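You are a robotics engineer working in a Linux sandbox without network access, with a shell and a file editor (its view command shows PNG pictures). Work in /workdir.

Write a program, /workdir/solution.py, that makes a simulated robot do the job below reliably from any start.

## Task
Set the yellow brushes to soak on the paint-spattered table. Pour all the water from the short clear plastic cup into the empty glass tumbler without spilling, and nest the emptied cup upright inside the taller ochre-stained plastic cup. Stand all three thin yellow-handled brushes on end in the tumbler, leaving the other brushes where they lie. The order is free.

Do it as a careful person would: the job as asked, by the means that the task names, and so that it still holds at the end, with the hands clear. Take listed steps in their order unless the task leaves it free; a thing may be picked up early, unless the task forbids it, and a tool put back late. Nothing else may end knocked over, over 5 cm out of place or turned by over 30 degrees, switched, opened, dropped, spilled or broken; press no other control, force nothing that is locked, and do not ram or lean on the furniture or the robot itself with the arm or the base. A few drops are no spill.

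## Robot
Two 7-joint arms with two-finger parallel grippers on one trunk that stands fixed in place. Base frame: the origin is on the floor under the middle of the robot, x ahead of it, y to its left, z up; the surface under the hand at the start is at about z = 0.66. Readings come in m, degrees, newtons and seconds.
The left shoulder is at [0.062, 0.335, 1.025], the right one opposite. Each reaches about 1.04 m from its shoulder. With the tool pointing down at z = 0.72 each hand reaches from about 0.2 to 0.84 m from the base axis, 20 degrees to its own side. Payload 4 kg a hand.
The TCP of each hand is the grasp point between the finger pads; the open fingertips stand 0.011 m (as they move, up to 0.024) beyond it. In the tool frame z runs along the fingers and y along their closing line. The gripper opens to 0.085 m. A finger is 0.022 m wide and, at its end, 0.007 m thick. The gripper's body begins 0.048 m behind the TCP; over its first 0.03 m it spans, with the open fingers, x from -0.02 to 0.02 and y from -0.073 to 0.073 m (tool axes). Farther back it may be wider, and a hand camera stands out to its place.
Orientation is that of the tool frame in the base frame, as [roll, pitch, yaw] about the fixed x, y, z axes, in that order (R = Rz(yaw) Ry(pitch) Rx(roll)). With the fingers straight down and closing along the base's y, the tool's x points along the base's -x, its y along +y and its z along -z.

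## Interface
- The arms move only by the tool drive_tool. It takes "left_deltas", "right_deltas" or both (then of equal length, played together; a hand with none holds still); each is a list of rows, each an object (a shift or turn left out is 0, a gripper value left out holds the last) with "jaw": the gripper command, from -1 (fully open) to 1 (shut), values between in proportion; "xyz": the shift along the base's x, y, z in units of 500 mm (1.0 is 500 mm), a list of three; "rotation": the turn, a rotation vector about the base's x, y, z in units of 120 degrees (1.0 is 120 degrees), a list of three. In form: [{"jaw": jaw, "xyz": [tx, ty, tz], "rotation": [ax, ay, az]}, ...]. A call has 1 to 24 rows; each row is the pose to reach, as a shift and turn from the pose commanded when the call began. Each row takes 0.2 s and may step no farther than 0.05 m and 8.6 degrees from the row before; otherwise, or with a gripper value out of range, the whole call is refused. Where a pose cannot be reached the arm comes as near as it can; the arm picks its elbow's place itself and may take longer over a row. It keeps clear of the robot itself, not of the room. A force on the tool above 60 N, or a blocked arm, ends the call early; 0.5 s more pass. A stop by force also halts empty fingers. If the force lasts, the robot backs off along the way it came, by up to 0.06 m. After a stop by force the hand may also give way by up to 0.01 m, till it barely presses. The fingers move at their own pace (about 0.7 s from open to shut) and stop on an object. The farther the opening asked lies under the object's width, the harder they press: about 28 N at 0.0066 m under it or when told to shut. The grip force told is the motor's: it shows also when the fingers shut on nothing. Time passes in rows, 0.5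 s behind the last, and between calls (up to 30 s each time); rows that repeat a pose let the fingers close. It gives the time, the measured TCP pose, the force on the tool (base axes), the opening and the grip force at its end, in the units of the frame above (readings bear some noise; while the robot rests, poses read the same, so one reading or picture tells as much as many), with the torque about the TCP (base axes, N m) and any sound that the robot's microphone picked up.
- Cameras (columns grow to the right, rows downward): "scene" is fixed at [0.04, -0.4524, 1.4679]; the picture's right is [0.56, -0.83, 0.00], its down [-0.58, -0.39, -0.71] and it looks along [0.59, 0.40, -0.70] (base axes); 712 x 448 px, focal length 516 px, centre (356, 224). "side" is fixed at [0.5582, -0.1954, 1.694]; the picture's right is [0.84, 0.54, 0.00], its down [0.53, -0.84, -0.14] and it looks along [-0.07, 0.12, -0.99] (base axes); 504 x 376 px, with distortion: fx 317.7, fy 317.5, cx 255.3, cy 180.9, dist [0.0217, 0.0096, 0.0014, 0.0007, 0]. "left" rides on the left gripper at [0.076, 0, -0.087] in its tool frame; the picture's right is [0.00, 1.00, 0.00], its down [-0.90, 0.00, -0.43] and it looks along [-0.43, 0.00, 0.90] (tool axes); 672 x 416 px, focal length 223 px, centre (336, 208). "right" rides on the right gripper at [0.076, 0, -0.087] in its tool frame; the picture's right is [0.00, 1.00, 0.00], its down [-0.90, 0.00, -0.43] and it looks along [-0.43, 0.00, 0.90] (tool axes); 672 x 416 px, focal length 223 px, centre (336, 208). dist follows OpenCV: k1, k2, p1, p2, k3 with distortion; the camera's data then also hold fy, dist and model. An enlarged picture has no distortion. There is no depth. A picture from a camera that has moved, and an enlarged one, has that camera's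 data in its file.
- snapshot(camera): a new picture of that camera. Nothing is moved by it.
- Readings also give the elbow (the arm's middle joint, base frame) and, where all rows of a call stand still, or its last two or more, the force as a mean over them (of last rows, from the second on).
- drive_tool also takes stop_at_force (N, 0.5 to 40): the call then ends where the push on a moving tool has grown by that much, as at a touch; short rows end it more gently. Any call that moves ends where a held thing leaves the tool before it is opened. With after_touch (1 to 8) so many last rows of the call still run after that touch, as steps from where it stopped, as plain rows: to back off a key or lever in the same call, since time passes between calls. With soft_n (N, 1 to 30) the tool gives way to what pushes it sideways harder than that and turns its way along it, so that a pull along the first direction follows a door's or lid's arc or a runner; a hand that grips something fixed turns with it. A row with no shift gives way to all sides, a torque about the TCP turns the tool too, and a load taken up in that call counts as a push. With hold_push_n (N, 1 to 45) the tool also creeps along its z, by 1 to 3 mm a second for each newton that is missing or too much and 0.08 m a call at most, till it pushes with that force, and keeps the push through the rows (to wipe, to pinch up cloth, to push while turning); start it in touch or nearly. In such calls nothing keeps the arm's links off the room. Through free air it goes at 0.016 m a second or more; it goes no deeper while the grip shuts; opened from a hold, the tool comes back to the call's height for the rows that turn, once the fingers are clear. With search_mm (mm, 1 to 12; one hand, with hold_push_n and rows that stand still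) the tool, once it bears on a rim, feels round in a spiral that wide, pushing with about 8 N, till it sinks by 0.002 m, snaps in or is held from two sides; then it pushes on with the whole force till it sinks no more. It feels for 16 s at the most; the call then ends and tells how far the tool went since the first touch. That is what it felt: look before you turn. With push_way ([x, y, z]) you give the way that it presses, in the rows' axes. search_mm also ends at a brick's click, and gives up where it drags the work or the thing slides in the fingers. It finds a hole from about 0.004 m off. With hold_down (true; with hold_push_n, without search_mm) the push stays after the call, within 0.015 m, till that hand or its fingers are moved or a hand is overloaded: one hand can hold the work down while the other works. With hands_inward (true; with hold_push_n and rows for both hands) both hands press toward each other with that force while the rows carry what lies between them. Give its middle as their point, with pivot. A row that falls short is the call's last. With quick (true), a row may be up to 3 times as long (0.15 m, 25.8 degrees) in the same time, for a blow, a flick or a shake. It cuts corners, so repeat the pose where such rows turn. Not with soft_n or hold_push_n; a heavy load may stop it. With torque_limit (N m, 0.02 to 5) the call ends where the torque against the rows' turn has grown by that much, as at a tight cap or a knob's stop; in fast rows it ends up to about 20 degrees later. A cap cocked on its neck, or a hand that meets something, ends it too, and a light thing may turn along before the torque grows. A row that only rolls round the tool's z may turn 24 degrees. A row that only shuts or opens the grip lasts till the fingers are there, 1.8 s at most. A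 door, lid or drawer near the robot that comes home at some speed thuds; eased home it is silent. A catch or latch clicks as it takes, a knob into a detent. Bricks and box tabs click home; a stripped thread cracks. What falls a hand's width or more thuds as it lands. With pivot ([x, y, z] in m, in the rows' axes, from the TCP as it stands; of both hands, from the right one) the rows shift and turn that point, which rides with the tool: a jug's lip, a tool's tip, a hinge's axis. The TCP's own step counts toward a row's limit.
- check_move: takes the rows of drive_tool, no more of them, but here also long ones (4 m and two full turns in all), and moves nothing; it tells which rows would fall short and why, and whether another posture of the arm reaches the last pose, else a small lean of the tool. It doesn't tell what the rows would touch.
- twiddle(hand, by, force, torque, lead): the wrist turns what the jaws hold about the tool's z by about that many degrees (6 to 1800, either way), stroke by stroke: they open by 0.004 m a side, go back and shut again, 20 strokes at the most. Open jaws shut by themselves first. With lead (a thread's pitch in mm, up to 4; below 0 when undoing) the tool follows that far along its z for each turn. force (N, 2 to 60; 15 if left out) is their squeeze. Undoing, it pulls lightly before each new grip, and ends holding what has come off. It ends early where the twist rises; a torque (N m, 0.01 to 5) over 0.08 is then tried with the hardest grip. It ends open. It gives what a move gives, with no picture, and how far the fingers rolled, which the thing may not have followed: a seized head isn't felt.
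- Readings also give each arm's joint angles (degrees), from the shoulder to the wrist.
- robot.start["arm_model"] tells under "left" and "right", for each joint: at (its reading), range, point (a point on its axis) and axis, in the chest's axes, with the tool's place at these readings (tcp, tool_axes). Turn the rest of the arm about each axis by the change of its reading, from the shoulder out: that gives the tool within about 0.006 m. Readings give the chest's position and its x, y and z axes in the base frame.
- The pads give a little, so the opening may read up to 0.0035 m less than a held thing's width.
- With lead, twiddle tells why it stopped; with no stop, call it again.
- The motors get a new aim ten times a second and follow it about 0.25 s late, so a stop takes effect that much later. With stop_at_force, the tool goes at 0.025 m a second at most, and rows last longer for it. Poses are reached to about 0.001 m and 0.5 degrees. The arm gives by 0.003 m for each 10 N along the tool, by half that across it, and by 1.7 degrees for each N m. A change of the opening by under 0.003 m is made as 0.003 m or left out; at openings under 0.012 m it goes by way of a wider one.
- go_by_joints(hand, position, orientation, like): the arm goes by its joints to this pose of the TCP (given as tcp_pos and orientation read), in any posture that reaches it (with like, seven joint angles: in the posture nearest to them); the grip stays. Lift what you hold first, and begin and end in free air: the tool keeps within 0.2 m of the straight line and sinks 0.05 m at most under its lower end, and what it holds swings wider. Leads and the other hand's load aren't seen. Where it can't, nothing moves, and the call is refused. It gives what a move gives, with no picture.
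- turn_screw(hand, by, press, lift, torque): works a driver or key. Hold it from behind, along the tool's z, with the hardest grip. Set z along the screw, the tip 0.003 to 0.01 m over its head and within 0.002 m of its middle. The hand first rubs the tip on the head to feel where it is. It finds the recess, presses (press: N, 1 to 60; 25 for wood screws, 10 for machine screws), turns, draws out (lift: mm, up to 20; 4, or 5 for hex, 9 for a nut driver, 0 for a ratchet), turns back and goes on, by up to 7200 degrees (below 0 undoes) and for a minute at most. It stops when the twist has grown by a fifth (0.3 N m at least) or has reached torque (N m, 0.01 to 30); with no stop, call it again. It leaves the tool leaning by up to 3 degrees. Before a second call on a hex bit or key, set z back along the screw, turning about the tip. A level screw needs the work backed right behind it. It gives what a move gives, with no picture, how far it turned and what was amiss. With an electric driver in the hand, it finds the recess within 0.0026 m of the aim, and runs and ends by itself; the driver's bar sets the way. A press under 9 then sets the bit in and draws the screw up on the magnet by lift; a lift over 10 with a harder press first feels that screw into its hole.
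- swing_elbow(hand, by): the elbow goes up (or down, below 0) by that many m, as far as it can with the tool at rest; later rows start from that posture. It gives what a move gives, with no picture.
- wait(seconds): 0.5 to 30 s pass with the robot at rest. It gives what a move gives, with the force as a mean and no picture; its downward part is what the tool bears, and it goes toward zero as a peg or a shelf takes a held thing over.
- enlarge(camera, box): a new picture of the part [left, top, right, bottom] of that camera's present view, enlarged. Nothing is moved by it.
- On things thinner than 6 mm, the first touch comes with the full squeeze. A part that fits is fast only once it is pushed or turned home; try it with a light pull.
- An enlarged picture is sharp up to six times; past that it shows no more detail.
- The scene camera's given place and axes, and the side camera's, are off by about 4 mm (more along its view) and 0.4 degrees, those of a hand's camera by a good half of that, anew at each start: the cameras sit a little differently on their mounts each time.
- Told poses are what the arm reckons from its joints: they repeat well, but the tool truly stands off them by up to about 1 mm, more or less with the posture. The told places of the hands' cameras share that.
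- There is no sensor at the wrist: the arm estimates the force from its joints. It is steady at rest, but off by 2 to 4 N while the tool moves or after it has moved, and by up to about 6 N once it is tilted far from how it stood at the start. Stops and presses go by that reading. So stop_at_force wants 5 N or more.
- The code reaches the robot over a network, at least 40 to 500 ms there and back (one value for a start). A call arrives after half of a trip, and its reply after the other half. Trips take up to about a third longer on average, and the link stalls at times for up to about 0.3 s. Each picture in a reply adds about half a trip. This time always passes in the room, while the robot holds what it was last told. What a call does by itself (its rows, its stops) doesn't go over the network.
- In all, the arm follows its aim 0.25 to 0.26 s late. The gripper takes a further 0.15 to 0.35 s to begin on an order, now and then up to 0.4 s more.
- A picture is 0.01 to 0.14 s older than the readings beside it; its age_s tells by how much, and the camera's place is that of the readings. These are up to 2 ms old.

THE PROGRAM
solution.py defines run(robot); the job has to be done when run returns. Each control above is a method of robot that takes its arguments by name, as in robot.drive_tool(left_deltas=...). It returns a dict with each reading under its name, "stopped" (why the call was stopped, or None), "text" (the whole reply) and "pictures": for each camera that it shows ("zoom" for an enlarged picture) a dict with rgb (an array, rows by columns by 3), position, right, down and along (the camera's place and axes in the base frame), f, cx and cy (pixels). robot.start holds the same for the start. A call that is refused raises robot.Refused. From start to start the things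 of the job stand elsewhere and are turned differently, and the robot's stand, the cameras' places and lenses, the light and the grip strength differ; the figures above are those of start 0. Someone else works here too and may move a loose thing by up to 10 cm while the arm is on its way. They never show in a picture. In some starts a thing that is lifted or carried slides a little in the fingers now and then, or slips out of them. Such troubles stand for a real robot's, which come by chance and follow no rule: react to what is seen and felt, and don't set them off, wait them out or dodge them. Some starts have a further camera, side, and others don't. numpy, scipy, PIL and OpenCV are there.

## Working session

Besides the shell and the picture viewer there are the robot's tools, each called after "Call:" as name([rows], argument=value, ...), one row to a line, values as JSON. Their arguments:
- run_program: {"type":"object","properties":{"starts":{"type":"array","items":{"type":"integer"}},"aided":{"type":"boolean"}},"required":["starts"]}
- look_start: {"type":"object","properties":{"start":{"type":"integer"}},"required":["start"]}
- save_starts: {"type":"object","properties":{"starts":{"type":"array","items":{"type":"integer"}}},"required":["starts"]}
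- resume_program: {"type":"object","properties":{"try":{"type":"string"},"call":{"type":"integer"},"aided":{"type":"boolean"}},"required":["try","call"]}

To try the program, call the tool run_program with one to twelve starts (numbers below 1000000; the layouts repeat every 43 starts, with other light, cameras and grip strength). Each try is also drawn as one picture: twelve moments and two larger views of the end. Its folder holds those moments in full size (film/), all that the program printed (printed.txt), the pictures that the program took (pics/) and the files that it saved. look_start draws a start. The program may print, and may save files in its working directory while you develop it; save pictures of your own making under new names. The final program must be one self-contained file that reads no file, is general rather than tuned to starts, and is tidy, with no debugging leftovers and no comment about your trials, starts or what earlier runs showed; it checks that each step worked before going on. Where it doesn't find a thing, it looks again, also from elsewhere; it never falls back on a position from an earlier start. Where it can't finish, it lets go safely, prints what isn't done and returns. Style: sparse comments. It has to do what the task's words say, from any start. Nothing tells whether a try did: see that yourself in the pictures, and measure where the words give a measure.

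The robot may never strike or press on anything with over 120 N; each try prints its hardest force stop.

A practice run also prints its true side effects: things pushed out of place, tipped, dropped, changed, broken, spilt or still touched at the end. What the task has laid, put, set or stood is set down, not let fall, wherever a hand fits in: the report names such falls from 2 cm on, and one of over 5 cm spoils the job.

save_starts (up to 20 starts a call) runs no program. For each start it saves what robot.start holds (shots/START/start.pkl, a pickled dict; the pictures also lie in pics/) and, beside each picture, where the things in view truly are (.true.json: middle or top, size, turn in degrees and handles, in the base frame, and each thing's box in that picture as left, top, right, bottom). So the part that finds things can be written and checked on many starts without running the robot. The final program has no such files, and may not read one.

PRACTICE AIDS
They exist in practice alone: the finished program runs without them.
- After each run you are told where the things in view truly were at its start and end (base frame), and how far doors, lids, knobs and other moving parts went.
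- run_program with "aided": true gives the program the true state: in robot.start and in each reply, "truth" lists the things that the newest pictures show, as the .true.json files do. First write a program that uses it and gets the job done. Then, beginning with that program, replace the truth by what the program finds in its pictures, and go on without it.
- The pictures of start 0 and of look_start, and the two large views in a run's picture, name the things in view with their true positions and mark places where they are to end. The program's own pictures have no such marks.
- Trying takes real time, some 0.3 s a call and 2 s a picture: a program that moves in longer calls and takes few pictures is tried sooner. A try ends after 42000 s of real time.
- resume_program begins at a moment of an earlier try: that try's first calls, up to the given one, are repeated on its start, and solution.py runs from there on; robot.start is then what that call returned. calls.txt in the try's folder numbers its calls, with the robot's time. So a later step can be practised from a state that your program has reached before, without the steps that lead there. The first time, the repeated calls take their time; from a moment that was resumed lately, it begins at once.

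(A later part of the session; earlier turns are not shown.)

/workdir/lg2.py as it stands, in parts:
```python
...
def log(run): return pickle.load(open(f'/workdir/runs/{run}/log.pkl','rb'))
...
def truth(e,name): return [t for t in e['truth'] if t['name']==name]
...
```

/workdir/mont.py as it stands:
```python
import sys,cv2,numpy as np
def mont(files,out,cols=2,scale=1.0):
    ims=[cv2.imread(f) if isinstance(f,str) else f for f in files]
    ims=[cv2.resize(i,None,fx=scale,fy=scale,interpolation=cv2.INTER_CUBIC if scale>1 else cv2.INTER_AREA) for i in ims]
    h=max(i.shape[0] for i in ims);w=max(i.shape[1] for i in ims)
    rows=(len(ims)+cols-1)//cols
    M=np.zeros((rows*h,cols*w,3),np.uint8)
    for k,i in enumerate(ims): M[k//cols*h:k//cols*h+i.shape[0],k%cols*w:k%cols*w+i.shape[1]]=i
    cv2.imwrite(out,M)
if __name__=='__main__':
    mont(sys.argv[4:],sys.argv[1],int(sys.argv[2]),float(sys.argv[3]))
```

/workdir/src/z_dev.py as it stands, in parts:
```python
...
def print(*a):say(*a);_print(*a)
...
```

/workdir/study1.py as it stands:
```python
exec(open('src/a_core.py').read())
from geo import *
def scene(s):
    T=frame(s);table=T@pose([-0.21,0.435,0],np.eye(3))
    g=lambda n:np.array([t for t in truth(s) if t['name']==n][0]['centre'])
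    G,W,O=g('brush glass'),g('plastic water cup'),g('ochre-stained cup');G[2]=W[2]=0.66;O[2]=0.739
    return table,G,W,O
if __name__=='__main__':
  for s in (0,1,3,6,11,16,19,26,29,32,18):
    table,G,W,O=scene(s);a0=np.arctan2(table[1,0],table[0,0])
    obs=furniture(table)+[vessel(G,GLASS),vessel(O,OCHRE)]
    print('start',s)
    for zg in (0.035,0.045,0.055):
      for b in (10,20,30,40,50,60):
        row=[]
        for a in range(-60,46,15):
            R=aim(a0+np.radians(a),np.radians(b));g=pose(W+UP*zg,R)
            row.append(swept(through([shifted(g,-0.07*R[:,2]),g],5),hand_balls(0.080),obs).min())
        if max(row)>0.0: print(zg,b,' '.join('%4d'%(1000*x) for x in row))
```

```bash
cd /workdir && cat src/c_plan.py src/g_job.py
```

```text
# ---------------------------------------------------------------- the cup's motions

TAPER = np.arctan((CUP[1] - CUP[0] - 0.003) / CUP[2])
PINCH_DEPTH = 0.031
LAST_TILT = np.radians(112)


def pinch(around, lean, flip):
    """Tool pose, in the cup's frame, with the wall deep between the fingers."""
    out = heading(around)
    along = np.cross(UP, out)
    axes = turn(along, TAPER) @ turn(out, lean) @ np.stack([along, out, -UP], 1) @ turn(UP, np.pi * flip)
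    axes = axes if np.linalg.det(axes) > 0 else axes * [-1, 1, 1]
    back = tip_depth(0.005) - (PINCH_DEPTH - 0.011 * abs(np.sin(lean))) / np.cos(lean)
    return pose(CUP[2] * UP + (CUP[1] - 0.004) * out - back * axes[:, 2], axes)


def fingertips(held):
    """How high over the cup's foot the fingers end."""
    return carry(held, np.array([[x, 0, tip_depth(0.005)] for x in (-0.011, 0.011)]))[:, 2].min()


def pouring(glass, way, yaw, tilts):
    """Cup poses that tip it along the way while its lip stays over the tumbler's mouth."""
    axes = turn(heading(way + np.pi / 2), tilts) @ turn(UP, yaw)
    lip = CUP[1] * heading(way - yaw) + CUP[2] * UP
    rise = np.clip(0.031 / np.tan(np.minimum(tilts + TAPER, 1.5)), 0.02, CUP[2] + 0.012)
    return pose(glass - 0.01 * heading(way) + (GLASS[2] + rise)[:, None] * UP - axes @ lip, axes)


def nesting(rim, away, yaw, depth):
    """Cup poses that bring its foot into the mouth at rim aslant, and right it as it sinks."""
    depths = np.r_[-0.09, -0.05, np.linspace(-0.022, depth, 7)]
    tilts = np.interp(depths, [-0.022, 0.012, 0.055], np.radians([30, 24, 0]))
    axes = turn(heading(away + np.pi / 2), tilts) @ turn(UP, yaw)
    feet = rim - depths[:, None] * axes[:, :, 2]
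    feet[:2] = feet[2] + np.array([[0.11], [0.05]]) * heading(away) + 0.008 * UP
    return pose(feet, axes)


# ---------------------------------------------------------------- the brushes' motions

BRUSH_RADIUS = 0.003
GLASS_FLOOR = 0.009


def brush_grasp(reach, slant):
    """Tool pose, in the brush's frame, that far from its tip. That frame lies at the tip of the
    bristles, with x along the handle and z up while the brush lies on the table."""
    axes = turn([0, 1, 0], slant) @ np.diag([1.0, -1, -1])
    lowest = tip_depth(0.005) * np.cos(slant) + 0.011 * abs(np.sin(slant))
    height = lowest - BRUSH_RADIUS + 0.0005
    return pose([reach + height * np.tan(slant), 0, height], axes)


def standing(glass, way, lean, spin):
    """Brush poses that lower its tip into the tumbler and leave it leaning along the way."""
    out = np.array([-0.003, -0.003, -0.008, -0.014, -0.019])
    heights = GLASS[2] + np.array([0.045, 0.02, -0.01, -0.05, GLASS_FLOOR + 0.005 - GLASS[2]])
    leans = np.minimum(lean, np.radians([14, 14, 14, 18, 30]))
    axes = turn(heading(way + np.pi / 2), leans) @ turn(UP, way + spin) @ turn([0, 1, 0], -np.pi / 2)
    return pose(glass + out[:, None] * heading(way) + heights[:, None] * UP, axes)


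def leaning(glass, way, length):
    """The two ends of a brush at rest in the tumbler."""
    tip = glass + GLASS_FLOOR * UP - 0.025 * heading(way)
    return tip, tip + length * unit(glass + GLASS[2] * UP + 0.029 * heading(way) - tip)


# ---------------------------------------------------------------- the job

SIZES = {"cup": CUP, "tumbler": GLASS, "ochre cup": OCHRE}
RATERS = {"cup": (rim_rater, 0.36), "tumbler": (tumbler_rater, 0.7), "ochre cup": (rim_rater, 0.36)}
BRUSHES = 3
CUP_OPENING, BRUSH_OPENING = 0.024, 0.02
# Camera places and their targets, in the table's frame.
OVERHEAD = [(0.17, -0.15, 1.11), (0.25, -0.1, 1.05), (0.1, -0.2, 1.05)], (0.18, -0.15, TABLE_Z)
ASLANT = [(0.08, -0.14, 0.98), (0.2, 0.03, 0.98), (0.12, -0.24, 1.0)], (0.32, -0.18, 0.7)
SHELF = [(0.18, -0.27, 1.08), (0.13, -0.29, 1.05), (0.24, -0.25, 1.05)], (0.21, -0.4, 0.8)


class Job:
    """The right hand does the work, and the left one watches it from the front of the table."""

    def __init__(self, robot):
        self.robot = robot
        self.hand, self.watcher = Hand(robot, "right"), Hand(robot, "left")
        self.table = None
        self.places = {}  # feet of the vessels that stand
        self.standing = []  # (way, length) of the brushes in the tumbler
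        self.held = None  # the tool's pose in the frame of what it holds
        self.trail = []  # tool poses on the way that the held thing came
        self.sunk = 0.0
        self.poured = self.nested = self.soaking = False

    # ------------------------------------------------------------ seeing

    def at(self, *points):
        return carry(self.table, np.array(points, float))

    def block(self, xs, ys, zs):
        return self.at(*itertools.product(xs, ys, zs))

    def across(self, degrees):
        """Angles in the base frame, from angles to the table's front edge."""
        return np.arctan2(self.table[1, 0], self.table[0, 0]) + np.radians(degrees)

    def obstacles(self, ignored=None):
        return (furniture(self.table) + trunk(self.robot.start) + self.watcher.body()
                + [vessel(place, SIZES[name]) for name, place in self.places.items() if name != ignored]
                + [rod(*leaning(self.places["tumbler"], *brush), 0.012) for brush in self.standing])

    def viewpoints(self, eyes, target):
        """Takes the hand's camera to each of the places that it can reach."""
        for eye in eyes:
            try:
                self.hand.gaze(self.at(eye), [0], self.at(target)[0], self.obstacles())
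            except Failed:
                continue
            yield

    def find_table(self):
        hands = self.watcher, self.hand
        views = [hand.plain for hand in hands]
        for shift in ((0, 0, 0.1), (-0.1, 0, 0), (0.2, 0, 0), None):
            table = find_table(views)
            if table is not None:
                self.table = trim_table(views, table)
                return
            if shift is not None:
                for hand in hands:
                    hand.move(shifted(hand.pose, shift))
                views = [View(self.robot.snapshot(camera=hand.name)["pictures"][hand.name]) for hand in hands]
        raise Failed("the table wasn't found")

    def post_watcher(self):
        target = self.at((0.31, -0.17, 0.8))[0]
        angles = np.array(list(itertools.product(range(-130, -89, 10), range(45, 66, 5))))
        eyes = np.array([target - 0.6 * aim(self.across(a), np.radians(b))[:, 2] for a, b in angles])
        costs = 0.02 * np.abs(angles[:, 0] + 110) + 0.08 * angles[:, 1]
        self.watcher.gaze(eyes, costs, target, furniture(self.table) + trunk(self.robot.start) + self.hand.body())

    def settle_cameras(self):
        """Looks at the spatter from several sides, to learn each camera's true mount and colour cast."""
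        hand = self.hand
        top = self.block((0, 0.38), (-0.33, 0), [TABLE_Z])
        views, cameras = [self.watcher.look(top), self.watcher.plain, hand.plain], [0, 0, 1]
        for places in (ASLANT, OVERHEAD):
            for _ in itertools.islice(self.viewpoints(*places), 1):
                views.append(hand.look(top, 2))
        route = hand.route(hand.q - np.eye(7)[6] * np.copysign(2.6, hand.q[6]), self.obstacles())
        if route and hand.travel(route):
            views.append(hand.look(top, 2))
        cameras += [1] * (len(views) - len(cameras))
        mounts = calibrate(views, cameras, self.table)
        if mounts is None:
            raise Failed("the table's spatter wasn't seen")
        for view, camera in zip(views, cameras):
            view.frame = view.frame @ mounts[camera]
        self.table = trim_table(views[3:], self.table)
        patch = grid(self.table, np.arange(0.02, 0.28, 0.002), np.arange(-0.28, -0.02, 0.002), TABLE_Z)
        for each, mount, view in zip((self.watcher, hand), mounts, (views[0], views[-1])):
            each.mount, each.white = mount, view.sample(view.rgb, patch)[view.sees(patch)].mean(0)

    def raters(self, name, near, reach, hands):
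        size = SIZES[name]
        span = np.vstack([near + circle(reach + size[1], 12) + z * UP for z in (0, size[2])])
        return [RATERS[name][0](hand.look(span, 4 if hand is self.watcher else 2), near, size) for hand in hands]

    def vacant(self, name, places):
        """Those of the places at which no other vessel stands."""
        for other, place in self.places.items():
            if other != name:
                places = places[np.linalg.norm(places - place, axis=1) > 0.06]
        return places

    def locate(self, name):
        shelved = name == "ochre cup"
        near = self.at((0.21, -0.4, OCHRE_RIM_Z - OCHRE[2]) if shelved else (0.3, -0.18, TABLE_Z))[0]
        hands = [self.hand] if shelved else [self.hand, self.watcher]
        for _ in self.viewpoints(*(SHELF if shelved else ASLANT)):
            place, rating = best_place(self.raters(name, near, 0.13, hands), self.vacant(name, around(near, 0.15)))
            if rating > RATERS[name][1]:
                self.places[name] = place
                return place
        raise Failed(f"the {name} wasn't found")

    def has_moved(self, name, hands):
        """Looks whether the vessel is plainly somewhere else by now, and notes where."""
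        old = self.places[name]
        raters = self.raters(name, old, 0.1, hands)
        _, still = best_place(raters, around(old, 0.004))
        place, rating = best_place(raters, self.vacant(name, around(old, 0.11)))
        if rating > max(still + 0.12, RATERS[name][1]):
            self.places[name] = place
        return self.places[name] is not old

    # ------------------------------------------------------------ holding

    def advance(self, poses, **settings):
        self.hand.move(poses, **settings)
        self.trail.extend(poses)

    def let_go(self):
        self.hand.grip(BRUSH_OPENING)
        self.hand.load, self.held, self.trail, self.sunk = NO_BALLS, None, [], 0.0

    def put_back(self):
        """Takes what the hand holds back the way it came, sets it down and draws away."""
        hand, back = self.hand, np.array(self.trail[::-1])
        if not self.trail:
            return
        if hand.opening > 0.0015:
            if np.abs(back[0] - hand.pose).max() > 0.1:
                hand.begin([back], [0], self.obstacles())
            down = shifted(back[-1], self.sunk * UP)
            hand.move([p for p in back if p[2, 3] > down[2, 3] + 0.005] + [shifted(down, 0.005 * UP)], step=0.015)
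            hand.drive(down, step=0.005, stop_at_force=6)
        self.let_go()
        hand.move(shifted(hand.pose, -0.06 * hand.pose[:3, 2]), step=0.015)

    def persist(self, step, tries):
        for left in reversed(range(tries)):
            try:
                return step()
            except Failed as failure:
                self.put_back()
                if not left:
                    raise
                print("Trying again:", failure)

    # ------------------------------------------------------------ the cup

    def pours(self, held, cup):
        """Ways to pour the cup from this pose on, as (tool path, cost, way, yaw)."""
        obstacles, fingers, wall = self.obstacles("cup"), hand_balls(0.006), vessel_balls(CUP)
        gripped = np.arctan2(held[1, 3], held[0, 3])
        for way, yaw in itertools.product(self.across(range(0, 360, 30)), np.radians(range(-150, 151, 30))):
            if np.cos(gripped + yaw - way) > 0.2:
                continue
            cups = pouring(self.places["tumbler"], way, yaw, np.linspace(0, LAST_TILT, 9))
            for least, poses in ((0.008, cups), (0.003, np.concatenate([line(cup, cups[0], 5), cups[1:]]))):
                free = min(swept(poses @ held, fingers, obstacles).min(), swept(poses, wall, obstacles).min() + 0.003)
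                if free < least:
                    break
            else:
                yield poses @ held, 0.2 * abs(yaw) - 40 * min(free, 0.02), way, yaw

    def lifts(self, cup):
        """Cup poses that raise it clear of the tumbler and the card."""
        obstacles = self.obstacles("cup")[1:]
        ways = [through([cup, shifted(cup, 0.025 * UP), shifted(cup, 0.115 * UP + self.table[:3, :2] @ by)], 3)
                for by in itertools.product((0, -0.02, 0.02), (0.03, 0.015, 0))]
        return max(ways, key=lambda cups: min(swept(cups, vessel_balls(CUP), obstacles).min(), 0.012))[1:]

    def pick_cup(self):
        hand = self.hand
        cup = pose(self.locate("cup"), np.eye(3))
        obstacles, lifts = self.obstacles("cup"), self.lifts(cup)
        paths, costs, grasps = [], [], []
        for angle, lean, flip in itertools.product(self.across(range(0, 360, 15)), np.radians([-32, 32]), (0, 1)):
            held = pinch(angle, lean, flip)
            if held[2, 0] > 0:
                continue
            down = np.array([shifted(cup @ held, -back * held[:3, 2]) for back in (0.08, 0.046, 0)])
            free = min(swept(down, hand_balls(CUP_OPENING), obstacles).min(), swept(lifts @ held, hand_balls(0.006), obstacles).min())
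            if free > 0.004:
                for path, cost, _, _ in self.pours(held, lifts[-1]):
                    paths.append(np.concatenate([down, lifts @ held, path]))
                    costs.append(cost - 40 * min(free, 0.02))
                    grasps.append(held)
        hand.grip(CUP_OPENING)
        best = hand.begin(paths, costs, self.obstacles(), 4)
        path = paths[best]
        for k in (1, 2):
            _, rating = best_place(self.raters("cup", cup[:3, 3], 0.01, [hand]), around(cup[:3, 3], 0.004))
            if rating < 0.25 or self.has_moved("tumbler", [self.watcher]) or hand.drive(path[k], step=0.015):
                hand.move(path[0])
                raise Failed("the cup or the tumbler isn't where it was")
        self.pinched = self.held = grasps[best]
        self.trail = [path[2]]
        del self.places["cup"]
        hand.shut()
        self.check_cup()
        for part in (path[3:6], path[6:9]):
            self.advance(part, step=0.012)
            self.check_cup()

    def check_cup(self):
        """Sees how the cup sits in the fingers. It may have slid a little, but mustn't hang by its bead."""
        hand = self.hand
        if hand.opening < 0.0015:
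            raise Failed("the cup isn't in the fingers")
        rim = carry(hand.pose @ np.linalg.inv(self.pinched), circle(CUP[1] + 0.012, 12) + CUP[2] * UP)
        held, rating = fit_held_cup(hand.look(rim, 2), hand.pose, self.pinched)
        if rating > 0.33:
            self.held = held
        hand.load = moved(np.linalg.inv(self.held), vessel_balls(CUP))
        self.sunk = max(0, fingertips(self.held) - fingertips(self.pinched)) if hand.opening > 0.0042 else PINCH_DEPTH - 0.005
        if self.sunk > (0.019 if self.poured else 0.013) or rating < 0.22:
            raise Failed("the cup has slipped")

    def bring_cup_over(self):
        hand = self.hand
        while True:
            options = list(self.pours(self.held, hand.pose @ np.linalg.inv(self.held)))
            costs = np.array([option[1] for option in options])
            if options:
                paths = np.array([option[0] for option in options])
                costs += hand.rate(np.tile(hand.q, (len(paths), 1)), paths, self.obstacles())[1]
            if not np.isfinite(costs).any():
                raise Failed("no way to pour from here")
            path, _, way, yaw = options[np.argmin(costs)]
            self.advance(path[:5], step=0.015)
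            self.check_cup()
            if not self.has_moved("tumbler", [self.watcher]):
                return pouring(self.places["tumbler"], way, yaw, np.linspace(0, LAST_TILT, 29))

    def pour(self):
        hand, cups, reached = self.hand, self.bring_cup_over(), 0
        try:
            for stage in range(7, len(cups), 7):
                hand.move(cups[reached + 1:stage + 1] @ self.held, spin=3)
                reached = stage
                self.check_cup()
            if (hand.pose @ np.linalg.inv(self.held))[2, 2] > np.cos(LAST_TILT - 0.2):
                raise Failed("the cup didn't tip far enough")
            self.robot.wait(seconds=1.5)
            self.poured = True
        finally:
            hand.move(cups[reached::-1] @ self.held)

    def nest(self):
        hand = self.hand
        self.check_cup()

        def way_in(yaw):
            return nesting(self.places["ochre cup"] + OCHRE[2] * UP, self.across(90), yaw, fingertips(self.held) - 0.002)
        obstacles, options = self.obstacles("ochre cup"), []
        for yaw in np.radians(range(0, 360, 5)):
            cups = way_in(yaw)
            free = min(swept(cups @ self.held, hand_balls(0.006), obstacles).min(), swept(cups, vessel_balls(CUP), obstacles).min() + 0.004)
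            if free > 0:
                options.append((cups @ self.held, -200 * min(free, 0.02), yaw))
        yaw = options[hand.begin([o[0] for o in options], [o[1] for o in options], self.obstacles())][2]
        self.check_cup()
        if self.has_moved("ochre cup", [hand, self.watcher]):
            return self.nest()
        try:
            for part, step in ((slice(0, 3), 0.02), (slice(2, 5), 0.008), (slice(5, None), 0.008)):
                hand.move(way_in(yaw)[part] @ self.held, step=step, spin=3)
                if part.stop:
                    self.check_cup()
        except Failed:
            hand.move(way_in(yaw)[2::-1] @ self.held, step=0.015)
            raise
        self.let_go()
        clear = shifted(hand.pose, -0.04 * hand.pose[:3, 2])
        hand.move([clear, shifted(clear, 0.06 * self.table[:3, 1] - 0.02 * clear[:3, 2])], step=0.02)

    def sees_nested(self):
        """Whether the short cup's rim lies level, just inside the ochre cup's."""
        foot = self.places["ochre cup"]
        places = np.concatenate([around(foot + (OCHRE[2] - CUP[2] - below) * UP, 0.012) for below in np.arange(-0.004, 0.018, 0.002)])
        for _ in self.viewpoints(*SHELF):
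            if best_place(self.raters("cup", places.mean(0), 0.02, [self.hand]), places)[1] > 0.4:
                return True
        return False

    def empty_and_nest(self):
        self.pick_cup()
        if not self.poured:
            self.pour()
        self.nest()

    def do_cup(self):
        self.persist(self.empty_and_nest, 5)
        self.nested = self.sees_nested()

    # ------------------------------------------------------------ the brushes

    def survey(self):
        """The yellow brushes that two views show lying on the table. Notes when all stand in the tumbler."""
        views = []
        for _ in self.viewpoints(*OVERHEAD):
            self.has_moved("tumbler", [self.watcher])
            tumbler = self.places["tumbler"]
            span = np.vstack([self.block((-0.02, 0.4), (-0.33, 0.02), [TABLE_Z]), tumbler + circle(0.06, 8) + 0.16 * UP])
            views += [self.watcher.look(span), self.hand.look(span)]
            lying = [(frame, length) for frame, length in find_brushes(views[-1], self.table)
                     if any(trace_handle(view, frame, HEAD, length)[1] > 0.45 for view in views[:-1])]
            self.soaking = not lying and count_standing(views[-2:], tumbler) >= BRUSHES
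            if lying or self.soaking:
                return lying
        return []

    def confirm_brush(self, frame, length, reach):
        """The brush's frame as the hand sees it from close above, or None if it doesn't lie there."""
        view = self.hand.look(grid(frame, np.array([reach, length + 0.02]), np.array([-0.02, 0.02]), 0).reshape(-1, 3), 2)
        frame, rating = trace_handle(view, frame, reach - 0.03, length - 0.005)
        return frame if rating > 0.55 and abs(handle_ends(view, frame, reach)[1] - length) < 0.015 else None

    def pick_brush(self, lying):
        hand, options = self.hand, []
        for brush in lying:
            frame, length = brush
            obstacles = self.obstacles()[1:] + [rod(*brush_ends(*other), BRUSH_RADIUS) for other in lying if other is not brush]
            for reach, slant in itertools.product(np.arange(max(0.125, length - 0.095), length - 0.015, 0.015), np.radians([0, -12, 12])):
                grasp = frame @ brush_grasp(reach, slant)
                path = through([shifted(grasp, 0.09 * UP), grasp], 3)
                free = swept(path, hand_balls(BRUSH_OPENING), obstacles).min()
                if free > 0.001:
                    options.append((path, 10 * (abs(slant) + reach) - 100 * min(free, 0.012) - 150 * length, brush, reach, slant))
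        if abs(hand.opening - BRUSH_OPENING) > 0.003:
            hand.grip(BRUSH_OPENING)
        path, _, (frame, length), reach, slant = options[hand.begin([o[0] for o in options], [o[1] for o in options], self.obstacles(), 12)]
        held = brush_grasp(reach, slant)
        for height, settings in ((0.008, {"step": 0.02}), (-0.006, {"step": 0.005, "stop_at_force": 5})):
            frame = self.confirm_brush(frame, length, reach)
            if frame is None:
                hand.move(path[0])
                raise Failed("a brush isn't where it was")
            hand.drive(shifted(frame @ held, height * UP), **settings)
        self.held, self.trail = held, [hand.pose]
        hand.load = moved(np.linalg.inv(held), rod_balls([0, 0, 0], [length, 0, 0], 0.008, 12))
        hand.shut()
        self.check_brush()
        self.advance(shifted(hand.pose, 0.09 * UP)[None], step=0.02)
        self.check_brush()
        return length

    def check_brush(self):
        if not 0.0025 < self.hand.opening < 0.0075:
            raise Failed("the fingers don't hold one brush")

    def stand_brush(self, length):
        hand, tumbler, obstacles, options = self.hand, self.places["tumbler"], self.obstacles(), []
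        lean = np.radians(14 if self.standing else 22)
        for way, spin in itertools.product(self.across(range(-110, 91, 10)), np.radians(range(-40, 41, 20))):
            if all(abs(way - taken) > np.radians(28) for taken, _ in self.standing):
                path = standing(tumbler, way, lean, spin) @ self.held
                path = np.concatenate([path, shifted(path[-1:], 0.01 * UP - 0.05 * path[-1, :3, 2])])
                free = swept(path, hand_balls(BRUSH_OPENING), obstacles).min()
                if free > 0.004:
                    options.append((path, abs(way - self.across(-10)) + abs(spin) - 100 * min(free, 0.015), way))
        path, _, way = options[hand.begin([o[0] for o in options], [o[1] for o in options], obstacles, 4)]
        self.check_brush()
        if self.has_moved("tumbler", [self.watcher]):
            return self.stand_brush(length)
        stop = hand.drive(path[1:5], step=0.015)
        if stop and hand.opening > 0.0025:
            hand.move(path[0], step=0.015)
            raise Failed(stop)
        self.let_go()
        hand.move(shifted(hand.pose, path[5, :3, 3] - path[4, :3, 3]), step=0.015)
        self.standing.append((way, length))

    def next_brush(self):
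        lying = self.survey()
        if lying:
            self.stand_brush(self.pick_brush(lying))
        return bool(lying)

    def do_brushes(self):
        for _ in range(2 * BRUSHES):
            if not self.persist(self.next_brush, 5):
                break

    def prepare(self):
        self.find_table()
        self.post_watcher()
        self.settle_cameras()
        for name in ("ochre cup", "cup", "tumbler"):
            self.locate(name)


def run(robot):
    job = Job(robot)
    for step in (job.prepare, job.do_cup, job.do_brushes):
        try:
            step()
        except (Failed, robot.Refused) as failure:
            print("Stopped:", failure)
            if step == job.prepare or job.trail:
                break
    for done, part in ((job.poured, "pouring the water"), (job.nested, "nesting the cup"), (job.soaking, "standing the brushes")):
        print("Done:" if done else "Not done:", part)
```

```bash
cd /workdir && cat src/z_dev.py lg2.py sm.py ed.py mk.sh; ls runs runs/015_start21 shots | head -120
```

```text
import pickle,sys,traceback,time as _time
TXT=[];LOG=[];ST={'n':0,'truth':[],'job':None}
def say(*a): TXT.append(('%.0f '%max(ST['job'].hand.reply['t'],ST['job'].watcher.reply['t']) if ST['job'] else '')+' '.join(str(x) for x in a).replace('np.float64',''))
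def _things(r):
    t=r.get('truth',[]); return t['things'] if isinstance(t,dict) else t
def _stack():
    f=sys._getframe(2);o=[]
    while f:
        if f.f_code.co_name in vars(Job) :o.append(f.f_code.co_name)
        f=f.f_back
    return [x for x in o if x not in('raters','persist')]
class _Robot:
    def __init__(s,r):s.r=r;s.start=r.start;s.Refused=r.Refused
    def __getattr__(s,n):
        def call(**k):
            try:r=getattr(s.r,n)(**k)
            except s.Refused as e: say('REFUSED',n,str(e)[:150]);raise
            if r.get('pictures'):ST['truth']+=[t for t in _things(r) if t not in ST['truth']]
            if n=='enlarge':ST['tiles'].append(r['pictures']['zoom'])
            if r.get('stopped') and 'stop_at_force' not in k:say('STOP',n,r['stopped'][:120])
            return r
        return call
_look=Hand.look
def look(self,points,zoom=4):
    ST['truth']=[];ST['tiles']=[];v=_look(self,points,zoom);j=ST['job']
    drift=max(np.abs(np.array(t['position'])-ST['tiles'][0]['position']).max() for t in ST['tiles'])
    if drift>0.0004:say('DRIFT',drift)
    LOG.append(dict(tag=_stack(),t=j.hand.reply['t'],hand=self.name,png=cv2.imencode('.png',v.rgb.astype(np.uint8))[1],frame=v.frame.copy(),focal=v.focal,centre=v.centre,white=v.white,truth=ST['truth'],pose=j.hand.pose,opening=j.hand.opening,table=j.table,places=dict(j.places),held=j.held,standing=list(j.standing),tiles=len(ST['tiles'])))
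    return v
Hand.look=look
def _near(p,names):
    T=[t for e in LOG[-2:] for t in e['truth'] if t['name'] in names]
    return min([round(1000*float(np.linalg.norm(np.array(t['centre'][:2])-p[:2])),1) for t in T]+[999])
def _wrap(name,show):
    f=globals()[name]
    def g(*a):
        r=f(*a);say(name,'<'.join(_stack()[:2]),show(r,*a));return r
    globals()[name]=g
_wrap('best_place',lambda r,ra,pl:'n%d q%.2f err %s'%(len(pl),r[1],_near(r[0],('plastic water cup','brush glass','ochre-stained cup'))))
_wrap('fit_held_cup',lambda r,v,tool,h:'q%.2f w%.4f sunk %.1f err %s'%(r[1],ST['job'].hand.opening,1000*(fingertips(r[0])-fingertips(h)),_near(carry(tool@np.linalg.inv(r[0]),0.039*UP[None])[0],('plastic water cup',))))
_wrap('find_brushes',lambda r,v,t:[(round(l,3),_near(F[:3,3]+l/2*F[:3,0],('fine brush',))) for F,l in r])
_wrap('count_standing',lambda r,v,t:r)
_cb=Job.confirm_brush
def cb(self,frame,length,reach):
    r=_cb(self,frame,length,reach);LOG[-1]['args']=(frame,length,reach);say('confirm %.3f %.3f'%(length,reach),r is not None and (1000*(np.linalg.inv(frame)@r@[reach,0,0,1])[1]).round(1));return r
cb.__name__='confirm_brush';Job.confirm_brush=cb
_init=Job.__init__
def init(self,robot):_init(self,robot);ST['job']=self
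Job.__init__=init
_begin=Hand.begin
def begin(self,paths,costs,*a):
    t=_time.process_time();k=_begin(self,paths,costs,*a);say('begin',self.name,_stack()[:1],len(paths),'cost %.2f (min %.2f)'%(costs[k],min(costs)),np.degrees(self.q).round().astype(int).tolist(),'%.1fs'%(_time.process_time()-t));return k
Hand.begin=begin
_print=print
def print(*a):say(*a);_print(*a)
_run=run
def run(robot):
    try:_run(_Robot(robot))
    except Exception as e: say(traceback.format_exc());_print('EXC',repr(e))
    pickle.dump(LOG,open('log.pkl','wb'));open('say.txt','w').write('\n'.join(TXT)+'\n')
import pickle,cv2,numpy as np,os,glob,sys,time
for f in 'a_core d_view e_find f_brush b_hand c_plan g_job'.split():exec(open(f'/workdir/src/{f}.py').read())
from study1 import scene
from mont import mont
np.set_printoptions(precision=3,suppress=True,linewidth=200)
def log(run): return pickle.load(open(f'/workdir/runs/{run}/log.pkl','rb'))
def view(e):
    F=e['frame'];return View(dict(rgb=cv2.imdecode(e['png'],1),position=F[:3,3],right=F[:3,0],down=F[:3,1],along=F[:3,2],f=e['focal'],cx=e['centre'][0],cy=e['centre'][1]),white=e['white'])
def bgr(e,w=None):
    im=cv2.imdecode(e['png'],1)[...,::-1].copy()
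    if w:k=min(w/im.shape[1],w*0.75/im.shape[0]);im=cv2.resize(im,None,fx=k,fy=k,interpolation=cv2.INTER_AREA)
    return im
def truth(e,name): return [t for t in e['truth'] if t['name']==name]
if __name__=='__main__':
    L=log(sys.argv[1])
    if len(sys.argv)==2:print(' '.join('%d:%s%s@%.0f'%(i,e['tag'][0],'L'*(e['hand']=='left'),e['t']) for i,e in enumerate(L)))
    else:mont([bgr(L[int(i)],int(sys.argv[3])) for i in sys.argv[4:]],'v/m.png',int(sys.argv[2]),1)
import sys,re,glob,collections,numpy as np
for d in sorted(glob.glob('runs/%s_*'%sys.argv[1]),key=lambda d:int(d.split('start')[1])):
    T=open(d+'/say.txt').read().replace('np.float32','').split('\n');q=collections.defaultdict(list);ex=[];mv=[]
    for i,l in enumerate(T):
        m=re.search(r'best_place (\w+)<(\w+) n(\d+) q([-\d.]+) err ([\d.]+)',l)
        if m:
            k=m[1][:4]+'<'+m[2][:5]
            if m[1]=='has_moved':
                if int(m[3])>100:
                    m0=re.search(r'q([-\d.]+)',T[i-1]);mv.append(float(m[4])-float(m0[1]));continue
            q[k].append((float(m[4]),float(m[5])))
        m=re.search(r'fit_held_cup .* q([-\d.]+) w([\d.]+) sunk ([-\d.]+) err ([\d.]+)',l)
        if m:q['held'].append((float(m[1]),float(m[4])));q['sunk'].append((float(m[2])*1000,float(m[3])))
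        if re.search('Trying|Stopped|Not done|REFUSED|STOP|DRIFT|Error|False',l):ex.append(l[:110])
    print(d[5:],' '.join('%s %.2f/%.0f'%(k,min(a for a,b in v),max([b for a,b in v if b<900]+[-1])) for k,v in q.items()),'mv %.2f'%max(mv+[0]),'cnt',re.findall(r'count_standing \S+ (\d+)',' '.join(T)))
    for l in ex:print('     ',l)
def sub(f,*pairs):
    s=open('/workdir/src/'+f).read()
    for a,b in zip(pairs[::2],pairs[1::2]):
        assert a in s,(f,a[:80])
        s=s.replace(a,b)
    open('/workdir/src/'+f,'w').write(s)
#!/bin/bash
cd /workdir/src; cat "$@" > ../solution.py; python3 -m py_compile ../solution.py
runs:
003_start0
004_start0
005_start0
006_start0
007_start0
008_start0
008_start1
008_start21
009_start1
009_start2
009_start21
009_start3
009_start4
009_start5
009_start6
009_start7
009_start8
009_start9
010_start1
010_start21
011_start10
011_start11
011_start12
011_start2
011_start28
011_start3
011_start4
011_start5
011_start6
011_start7
011_start8
011_start9
012_start3
013_start3
014_start3
015_start21
015_start8

runs/015_start21:
calls.txt
film
film.png
log.pkl
pics
printed.txt
say.txt
solution.py

shots:
0
1
10
11
12
13
14
15
16
17
18
19
2
20
21
22
23
24
25
26
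27
28
29
3
30
31
32
4
5
6
7
8
9
```

```bash
cd /workdir && cat t13.py t15.py; cat runs/015_start21/say.txt | cut -c1-220
```

```text
from lg2 import *
L=log(sys.argv[1]);s=int(sys.argv[1].split('start')[1]);table,G,W,O=scene(s)
for e in(L[0],L[-1]):
    D=np.linalg.inv(table)@e['table'];print('table err',D[:2,3]*1000,np.degrees(D[1,0]))
I=np.linalg.inv(table);print('G',(I@np.r_[G,1])[:3])
for i,e in enumerate(L):
    if e['tag'][0]=='check_cup' or e['tag'][:2]==['locate','pick_cup']:
        for t in truth(e,'plastic water cup')[:1]:print(i,e['t'],e['tag'][1],'tcp',(I@e['pose'])[:3,3],'cup',(I@np.r_[t['centre'],1])[:3],t['tilt'],[(I@np.r_[t['centre'],1])[:3] for t in truth(e,'picture card')[:1]])
from lg2 import *
L=log('012_start3')
for i in(48,53,58,63):
    v,w=view(L[i]),view(L[i+1]);print([(round(l,3),round(trace_handle(w,F,HEAD,l)[1],2)) for F,l in find_brushes(v,L[i]['table'])],count_standing([v,w],L[i]['places']['tumbler']))
for i,e in enumerate(L):
    if e['tag'][0]=='check_cup':
        if e['tag'][1]=='pick_cup' and L[i-1]['tag'][0]!='check_cup':h0=e['held']
        h,q=fit_held_cup(view(e),e['pose'],h0);t=truth(e,'plastic water cup')[0];print('%.2f/%.1f'%(q,1000*np.linalg.norm(carry(e['pose']@np.linalg.inv(h),0.039*UP[None])[0]-t['centre'])),end=' ')
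16 begin left ['post_watcher'] 172 cost 3.60 (min 3.60) [-168, 70, -169, 126, 3, 76, -45] 1.8s
30 begin right ['viewpoints'] 12 cost 0.00 (min 0.00) [51, 34, 23, 94, -62, 42, -60] 0.1s
35 begin right ['viewpoints'] 12 cost 0.00 (min 0.00) [56, 34, 19, 66, -11, 76, -8] 0.0s
54 begin right ['viewpoints'] 12 cost 0.00 (min 0.00) [51, 40, 20, 71, -3, 42, 6] 0.0s
54 best_place locate<prepare n22801 q0.63 err 0.8
60 begin right ['viewpoints'] 12 cost 0.00 (min 0.00) [48, 33, 18, 94, -58, 40, -63] 0.0s
60 best_place locate<prepare n22801 q0.48 err 1.4
63 begin right ['viewpoints'] 12 cost 0.00 (min 0.00) [48, 33, 18, 94, -58, 40, -63] 0.0s
63 best_place locate<prepare n19965 q0.82 err 0.5
65 begin right ['viewpoints'] 12 cost 0.00 (min 0.00) [48, 33, 18, 94, -58, 40, -63] 0.0s
65 best_place locate<pick_cup n19965 q0.48 err 1.4
77 begin right ['pick_cup'] 12 cost -0.25 (min -0.41) [47, 62, -17, 63, -123, -45, -92] 0.6s
77 best_place pick_cup<empty_and_nest n25 q0.58 err 1.3
77 best_place has_moved<pick_cup n25 q1.17 err 1.0
77 best_place has_moved<pick_cup n10922 q1.17 err 1.0
80 best_place pick_cup<empty_and_nest n25 q0.50 err 1.0
80 best_place has_moved<pick_cup n25 q1.18 err 1.1
80 best_place has_moved<pick_cup n10922 q1.18 err 1.1
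84 fit_held_cup check_cup<pick_cup q0.34 w0.0084 sunk 0.6 err 1.4
86 fit_held_cup check_cup<pick_cup q0.36 w0.0084 sunk -2.7 err 5.4
89 fit_held_cup check_cup<pick_cup q0.51 w0.0084 sunk -3.9 err 14.5
94 fit_held_cup check_cup<bring_cup_over q0.31 w0.0084 sunk -3.0 err 7.9
94 best_place has_moved<bring_cup_over n25 q0.95 err 1.0
94 best_place has_moved<bring_cup_over n12321 q0.95 err 1.0
99 fit_held_cup check_cup<pour q0.32 w0.0084 sunk 18.4 err 12.2
102 fit_held_cup check_cup<pour q0.28 w0.0084 sunk -2.9 err 7.1
106 fit_held_cup check_cup<pour q0.32 w0.0084 sunk 0.1 err 7.6
110 fit_held_cup check_cup<pour q0.36 w0.0080 sunk -0.2 err 9.3
118 fit_held_cup check_cup<nest q0.32 w0.0080 sunk 1.1 err 7.8
130 begin right ['nest'] 14 cost -1.56 (min -1.56) [32, 53, -36, 90, -63, -62, -128] 1.0s
130 fit_held_cup check_cup<nest q0.31 w0.0080 sunk -2.9 err 7.8
130 best_place has_moved<nest n25 q0.46 err 4.8
130 best_place has_moved<nest n12321 q0.46 err 4.8
134 fit_held_cup check_cup<nest q0.31 w0.0080 sunk -2.4 err 7.3
136 fit_held_cup check_cup<nest q0.34 w0.0080 sunk -2.0 err 3.6
153 begin right ['viewpoints'] 12 cost 0.00 (min 0.00) [28, 59, -61, 55, -104, -76, 85] 0.0s
153 best_place sees_nested<do_cup n1859 q0.64 err 3.1
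156 begin right ['viewpoints'] 12 cost 0.00 (min 0.00) [25, 54, -73, 57, -124, -95, 101] 0.0s
156 best_place has_moved<survey n25 q0.83 err 1.1
156 best_place has_moved<survey n12321 q0.83 err 1.1
156 find_brushes survey<next_brush [((0.192), 0.7), ((0.168), 0.2), ((0.258), 44.7)]
163 begin right ['pick_brush'] 32 cost -38.27 (min -38.27) [13, 73, -75, 87, -108, -76, 159] 0.1s
163 confirm 0.258 0.163 0.2
166 confirm 0.258 0.163 0.5
180 begin right ['stand_brush'] 58 cost -1.33 (min -1.50) [6, 71, -61, 81, -62, 16, 131] 0.8s
180 best_place has_moved<stand_brush n25 q0.81 err 0.7
180 best_place has_moved<stand_brush n12321 q0.81 err 0.7
195 begin right ['viewpoints'] 12 cost 0.00 (min 0.00) [19, 46, -62, 65, -138, -85, 137] 0.5s
195 best_place has_moved<survey n25 q0.83 err 1.1
195 best_place has_moved<survey n12321 q0.83 err 1.1
195 find_brushes survey<next_brush [((0.191), 0.7), ((0.167), 0.6), ((0.237), 32.9)]
218 begin right ['pick_brush'] 14 cost -28.45 (min -28.60) [34, 63, -31, 61, -149, -64, -154] 0.1s
218 confirm 0.191 0.140 1.5
220 confirm 0.191 0.140 -0.0
243 begin right ['stand_brush'] 33 cost -1.15 (min -1.15) [27, 56, -34, 101, 6, -44, 25] 0.7s
243 best_place has_moved<stand_brush n25 q0.81 err 0.7
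243 best_place has_moved<stand_brush n12321 q0.81 err 0.7
261 begin right ['viewpoints'] 12 cost 0.00 (min 0.00) [25, 37, -32, 65, 18, 76, 6] 0.1s
261 best_place has_moved<survey n25 q0.81 err 1.1
261 best_place has_moved<survey n12321 q0.81 err 1.1
261 find_brushes survey<next_brush [((0.167), 0.6)]
287 begin right ['pick_brush'] 6 cost -25.00 (min -25.00) [46, 60, 11, 60, -11, 61, -143] 0.1s
287 confirm 0.167 0.125 0.5
289 confirm 0.167 0.125 0.5
315 begin right ['stand_brush'] 19 cost -0.18 (min -0.18) [17, 66, -30, 75, -77, 47, 139] 2.1s
315 best_place has_moved<stand_brush n25 q0.80 err 1.1
315 best_place has_moved<stand_brush n12321 q0.80 err 1.1
329 begin right ['viewpoints'] 12 cost 0.00 (min 0.00) [23, 41, -31, 57, 16, 81, 41] 0.1s
329 best_place has_moved<survey n25 q0.76 err 1.1
329 best_place has_moved<survey n12321 q0.76 err 1.1
329 find_brushes survey<next_brush []
329 count_standing survey<next_brush 0
336 begin right ['viewpoints'] 12 cost 0.00 (min 0.00) [40, 47, -25, 53, 27, 85, 35] 0.0s
336 best_place has_moved<survey n25 q0.76 err 1.1
336 best_place has_moved<survey n12321 q0.76 err 1.1
336 find_brushes survey<next_brush []
336 count_standing survey<next_brush 0
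348 begin right ['viewpoints'] 12 cost 0.00 (min 0.00) [24, 46, -36, 59, 17, 76, -81] 0.1s
348 best_place has_moved<survey n25 q0.77 err 1.1
348 best_place has_moved<survey n12321 q0.77 err 1.1
348 find_brushes survey<next_brush [((0.229), 118.2), ((0.27), 86.0)]
348 count_standing survey<next_brush 3
348 Done: pouring the water
348 Done: nesting the cup
348 Done: standing the brushes
```

```bash
cd /workdir && python3 lg2.py 015_start21; python3 - <<'E'
from lg2 import *
L=log('015_start21')
for e in L:
    if e['tag'][0]=='survey': 
        print(e['hand'],e['t'],[ (t['name'],t['centre'],t.get('size'),t.get('turn'),t.get('tilt')) for t in e['truth'] if 'fine' in t['name']]); 
e=[e for e in L if e['tag'][0]=='survey'][1]
print(truth(e,'fine brush'))
E
```

```text
0:settle_camerasL@0 1:settle_cameras@30 2:settle_cameras@35 3:settle_cameras@44 4:locate@54 5:locate@60 6:locateL@60 7:locate@63 8:locateL@63 9:locate@65 10:locateL@65 11:pick_cup@77 12:has_movedL@77 13:pick_cup@80 14:has_movedL@80 15:check_cup@84 16:check_cup@86 17:check_cup@89 18:check_cup@94 19:has_movedL@94 20:check_cup@99 21:check_cup@102 22:check_cup@106 23:check_cup@110 24:check_cup@118 25:check_cup@130 26:has_moved@130 27:has_movedL@130 28:check_cup@134 29:check_cup@136 30:sees_nested@153 31:has_movedL@156 32:surveyL@156 33:survey@156 34:confirm_brush@163 35:confirm_brush@166 36:has_movedL@180 37:has_movedL@195 38:surveyL@195 39:survey@195 40:confirm_brush@218 41:confirm_brush@220 42:has_movedL@243 43:has_movedL@261 44:surveyL@261 45:survey@261 46:confirm_brush@287 47:confirm_brush@289 48:has_movedL@315 49:has_movedL@329 50:surveyL@329 51:survey@329 52:has_movedL@336 53:surveyL@336 54:survey@336 55:has_movedL@348 56:surveyL@348 57:survey@348
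left 155.5 [('fine brush', [0.425, 0.063, 0.663], [0.26, 0.006, 0.006], None, 0), ('fine brush', [0.485, 0.09, 0.663], [0.193, 0.006, 0.006], None, 0), ('fine brush', [0.547, 0.137, 0.663], [0.168, 0.006, 0.006], None, 0), ('fine brush', [0.73, 0.273, 0.849], [0.224, 0.006, 0.006], None, 0)]
right 155.5 [('fine brush', [0.425, 0.063, 0.663], [0.26, 0.006, 0.006], None, 0), ('fine brush', [0.485, 0.09, 0.663], [0.193, 0.006, 0.006], None, 0), ('fine brush', [0.547, 0.137, 0.663], [0.168, 0.006, 0.006], None, 0), ('fine brush', [0.73, 0.273, 0.849], [0.224, 0.006, 0.006], None, 0)]
left 195.4 [('fine brush', [0.52, 0.313, 0.782], [0.26, 0.006, 0.006], None, 59), ('fine brush', [0.485, 0.09, 0.663], [0.193, 0.006, 0.006], None, 0), ('fine brush', [0.547, 0.137, 0.663], [0.168, 0.006, 0.006], None, 0), ('fine brush', [0.73, 0.273, 0.849], [0.224, 0.006, 0.006], None, 0)]
right 195.4 [('fine brush', [0.52, 0.313, 0.782], [0.26, 0.006, 0.006], None, 59), ('fine brush', [0.485, 0.09, 0.663], [0.193, 0.006, 0.006], None, 0), ('fine brush', [0.547, 0.137, 0.663], [0.168, 0.006, 0.006], None, 0), ('fine brush', [0.73, 0.273, 0.849], [0.224, 0.006, 0.006], None, 0)]
left 260.7 [('fine brush', [0.52, 0.313, 0.782], [0.26, 0.006, 0.006], None, 59), ('fine brush', [0.525, 0.287, 0.757], [0.193, 0.006, 0.006], None, 62), ('fine brush', [0.547, 0.137, 0.663], [0.168, 0.006, 0.006], None, 0), ('fine brush', [0.73, 0.273, 0.849], [0.224, 0.006, 0.006], None, 0)]
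right 260.7 [('fine brush', [0.52, 0.313, 0.782], [0.26, 0.006, 0.006], None, 59), ('fine brush', [0.525, 0.287, 0.757], [0.193, 0.006, 0.006], None, 62), ('fine brush', [0.547, 0.137, 0.663], [0.168, 0.006, 0.006], None, 0), ('fine brush', [0.73, 0.273, 0.849], [0.224, 0.006, 0.006], None, 0)]
left 329.3 [('fine brush', [0.52, 0.313, 0.782], [0.26, 0.006, 0.006], None, 58), ('fine brush', [0.521, 0.289, 0.757], [0.193, 0.006, 0.006], None, 63), ('fine brush', [0.499, 0.27, 0.745], [0.168, 0.006, 0.006], None, 67), ('fine brush', [0.73, 0.273, 0.849], [0.224, 0.006, 0.006], None, 0)]
right 329.3 [('fine brush', [0.52, 0.313, 0.782], [0.26, 0.006, 0.006], None, 58), ('fine brush', [0.521, 0.289, 0.757], [0.193, 0.006, 0.006], None, 63), ('fine brush', [0.499, 0.27, 0.745], [0.168, 0.006, 0.006], None, 67), ('fine brush', [0.73, 0.273, 0.849], [0.224, 0.006, 0.006], None, 0)]
left 336.4 [('fine brush', [0.52, 0.313, 0.782], [0.26, 0.006, 0.006], None, 58), ('fine brush', [0.521, 0.289, 0.757], [0.193, 0.006, 0.006], None, 63), ('fine brush', [0.499, 0.27, 0.745], [0.168, 0.006, 0.006], None, 67), ('fine brush', [0.73, 0.273, 0.849], [0.224, 0.006, 0.006], None, 0)]
right 336.4 [('fine brush', [0.52, 0.313, 0.782], [0.26, 0.006, 0.006], None, 58), ('fine brush', [0.521, 0.289, 0.757], [0.193, 0.006, 0.006], None, 63), ('fine brush', [0.499, 0.27, 0.745], [0.168, 0.006, 0.006], None, 67), ('fine brush', [0.73, 0.273, 0.849], [0.224, 0.006, 0.006], None, 0)]
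left 348.4 [('fine brush', [0.52, 0.313, 0.782], [0.26, 0.006, 0.006], None, 58), ('fine brush', [0.521, 0.289, 0.757], [0.193, 0.006, 0.006], None, 63), ('fine brush', [0.499, 0.27, 0.745], [0.168, 0.006, 0.006], None, 67), ('fine brush', [0.73, 0.273, 0.849], [0.224, 0.006, 0.006], None, 0), ('fine brush', [0.659, 0.077, 0.662], [0.183, 0.005, 0.005], None, 0)]
right 348.4 [('fine brush', [0.52, 0.313, 0.782], [0.26, 0.006, 0.006], None, 58), ('fine brush', [0.521, 0.289, 0.757], [0.193, 0.006, 0.006], None, 63), ('fine brush', [0.499, 0.27, 0.745], [0.168, 0.006, 0.006], None, 67), ('fine brush', [0.73, 0.273, 0.849], [0.224, 0.006, 0.006], None, 0), ('fine brush', [0.659, 0.077, 0.662], [0.183, 0.005, 0.005], None, 0)]
[{'name': 'fine brush', 'centre': [0.425, 0.063, 0.663], 'size': [0.26, 0.006, 0.006], 'yaw': 75.0, 'tilt': 0, 'foot_top_z': [0.659, 0.666]}, {'name': 'fine brush', 'centre': [0.485, 0.09, 0.663], 'size': [0.193, 0.006, 0.006], 'yaw': -90.0, 'tilt': 0, 'foot_top_z': [0.659, 0.666]}, {'name': 'fine brush', 'centre': [0.547, 0.137, 0.663], 'size': [0.168, 0.006, 0.006], 'yaw': 72.0, 'tilt': 0, 'foot_top_z': [0.659, 0.666]}, {'name': 'fine brush', 'centre': [0.73, 0.273, 0.849], 'size': [0.224, 0.006, 0.006], 'yaw': 77.0, 'tilt': 0, 'foot_top_z': [0.845, 0.852]}]
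```

```bash
cd /workdir && python3 lg2.py 015_start21 2 800 33 32 51 57
```

```text
(no output)
```

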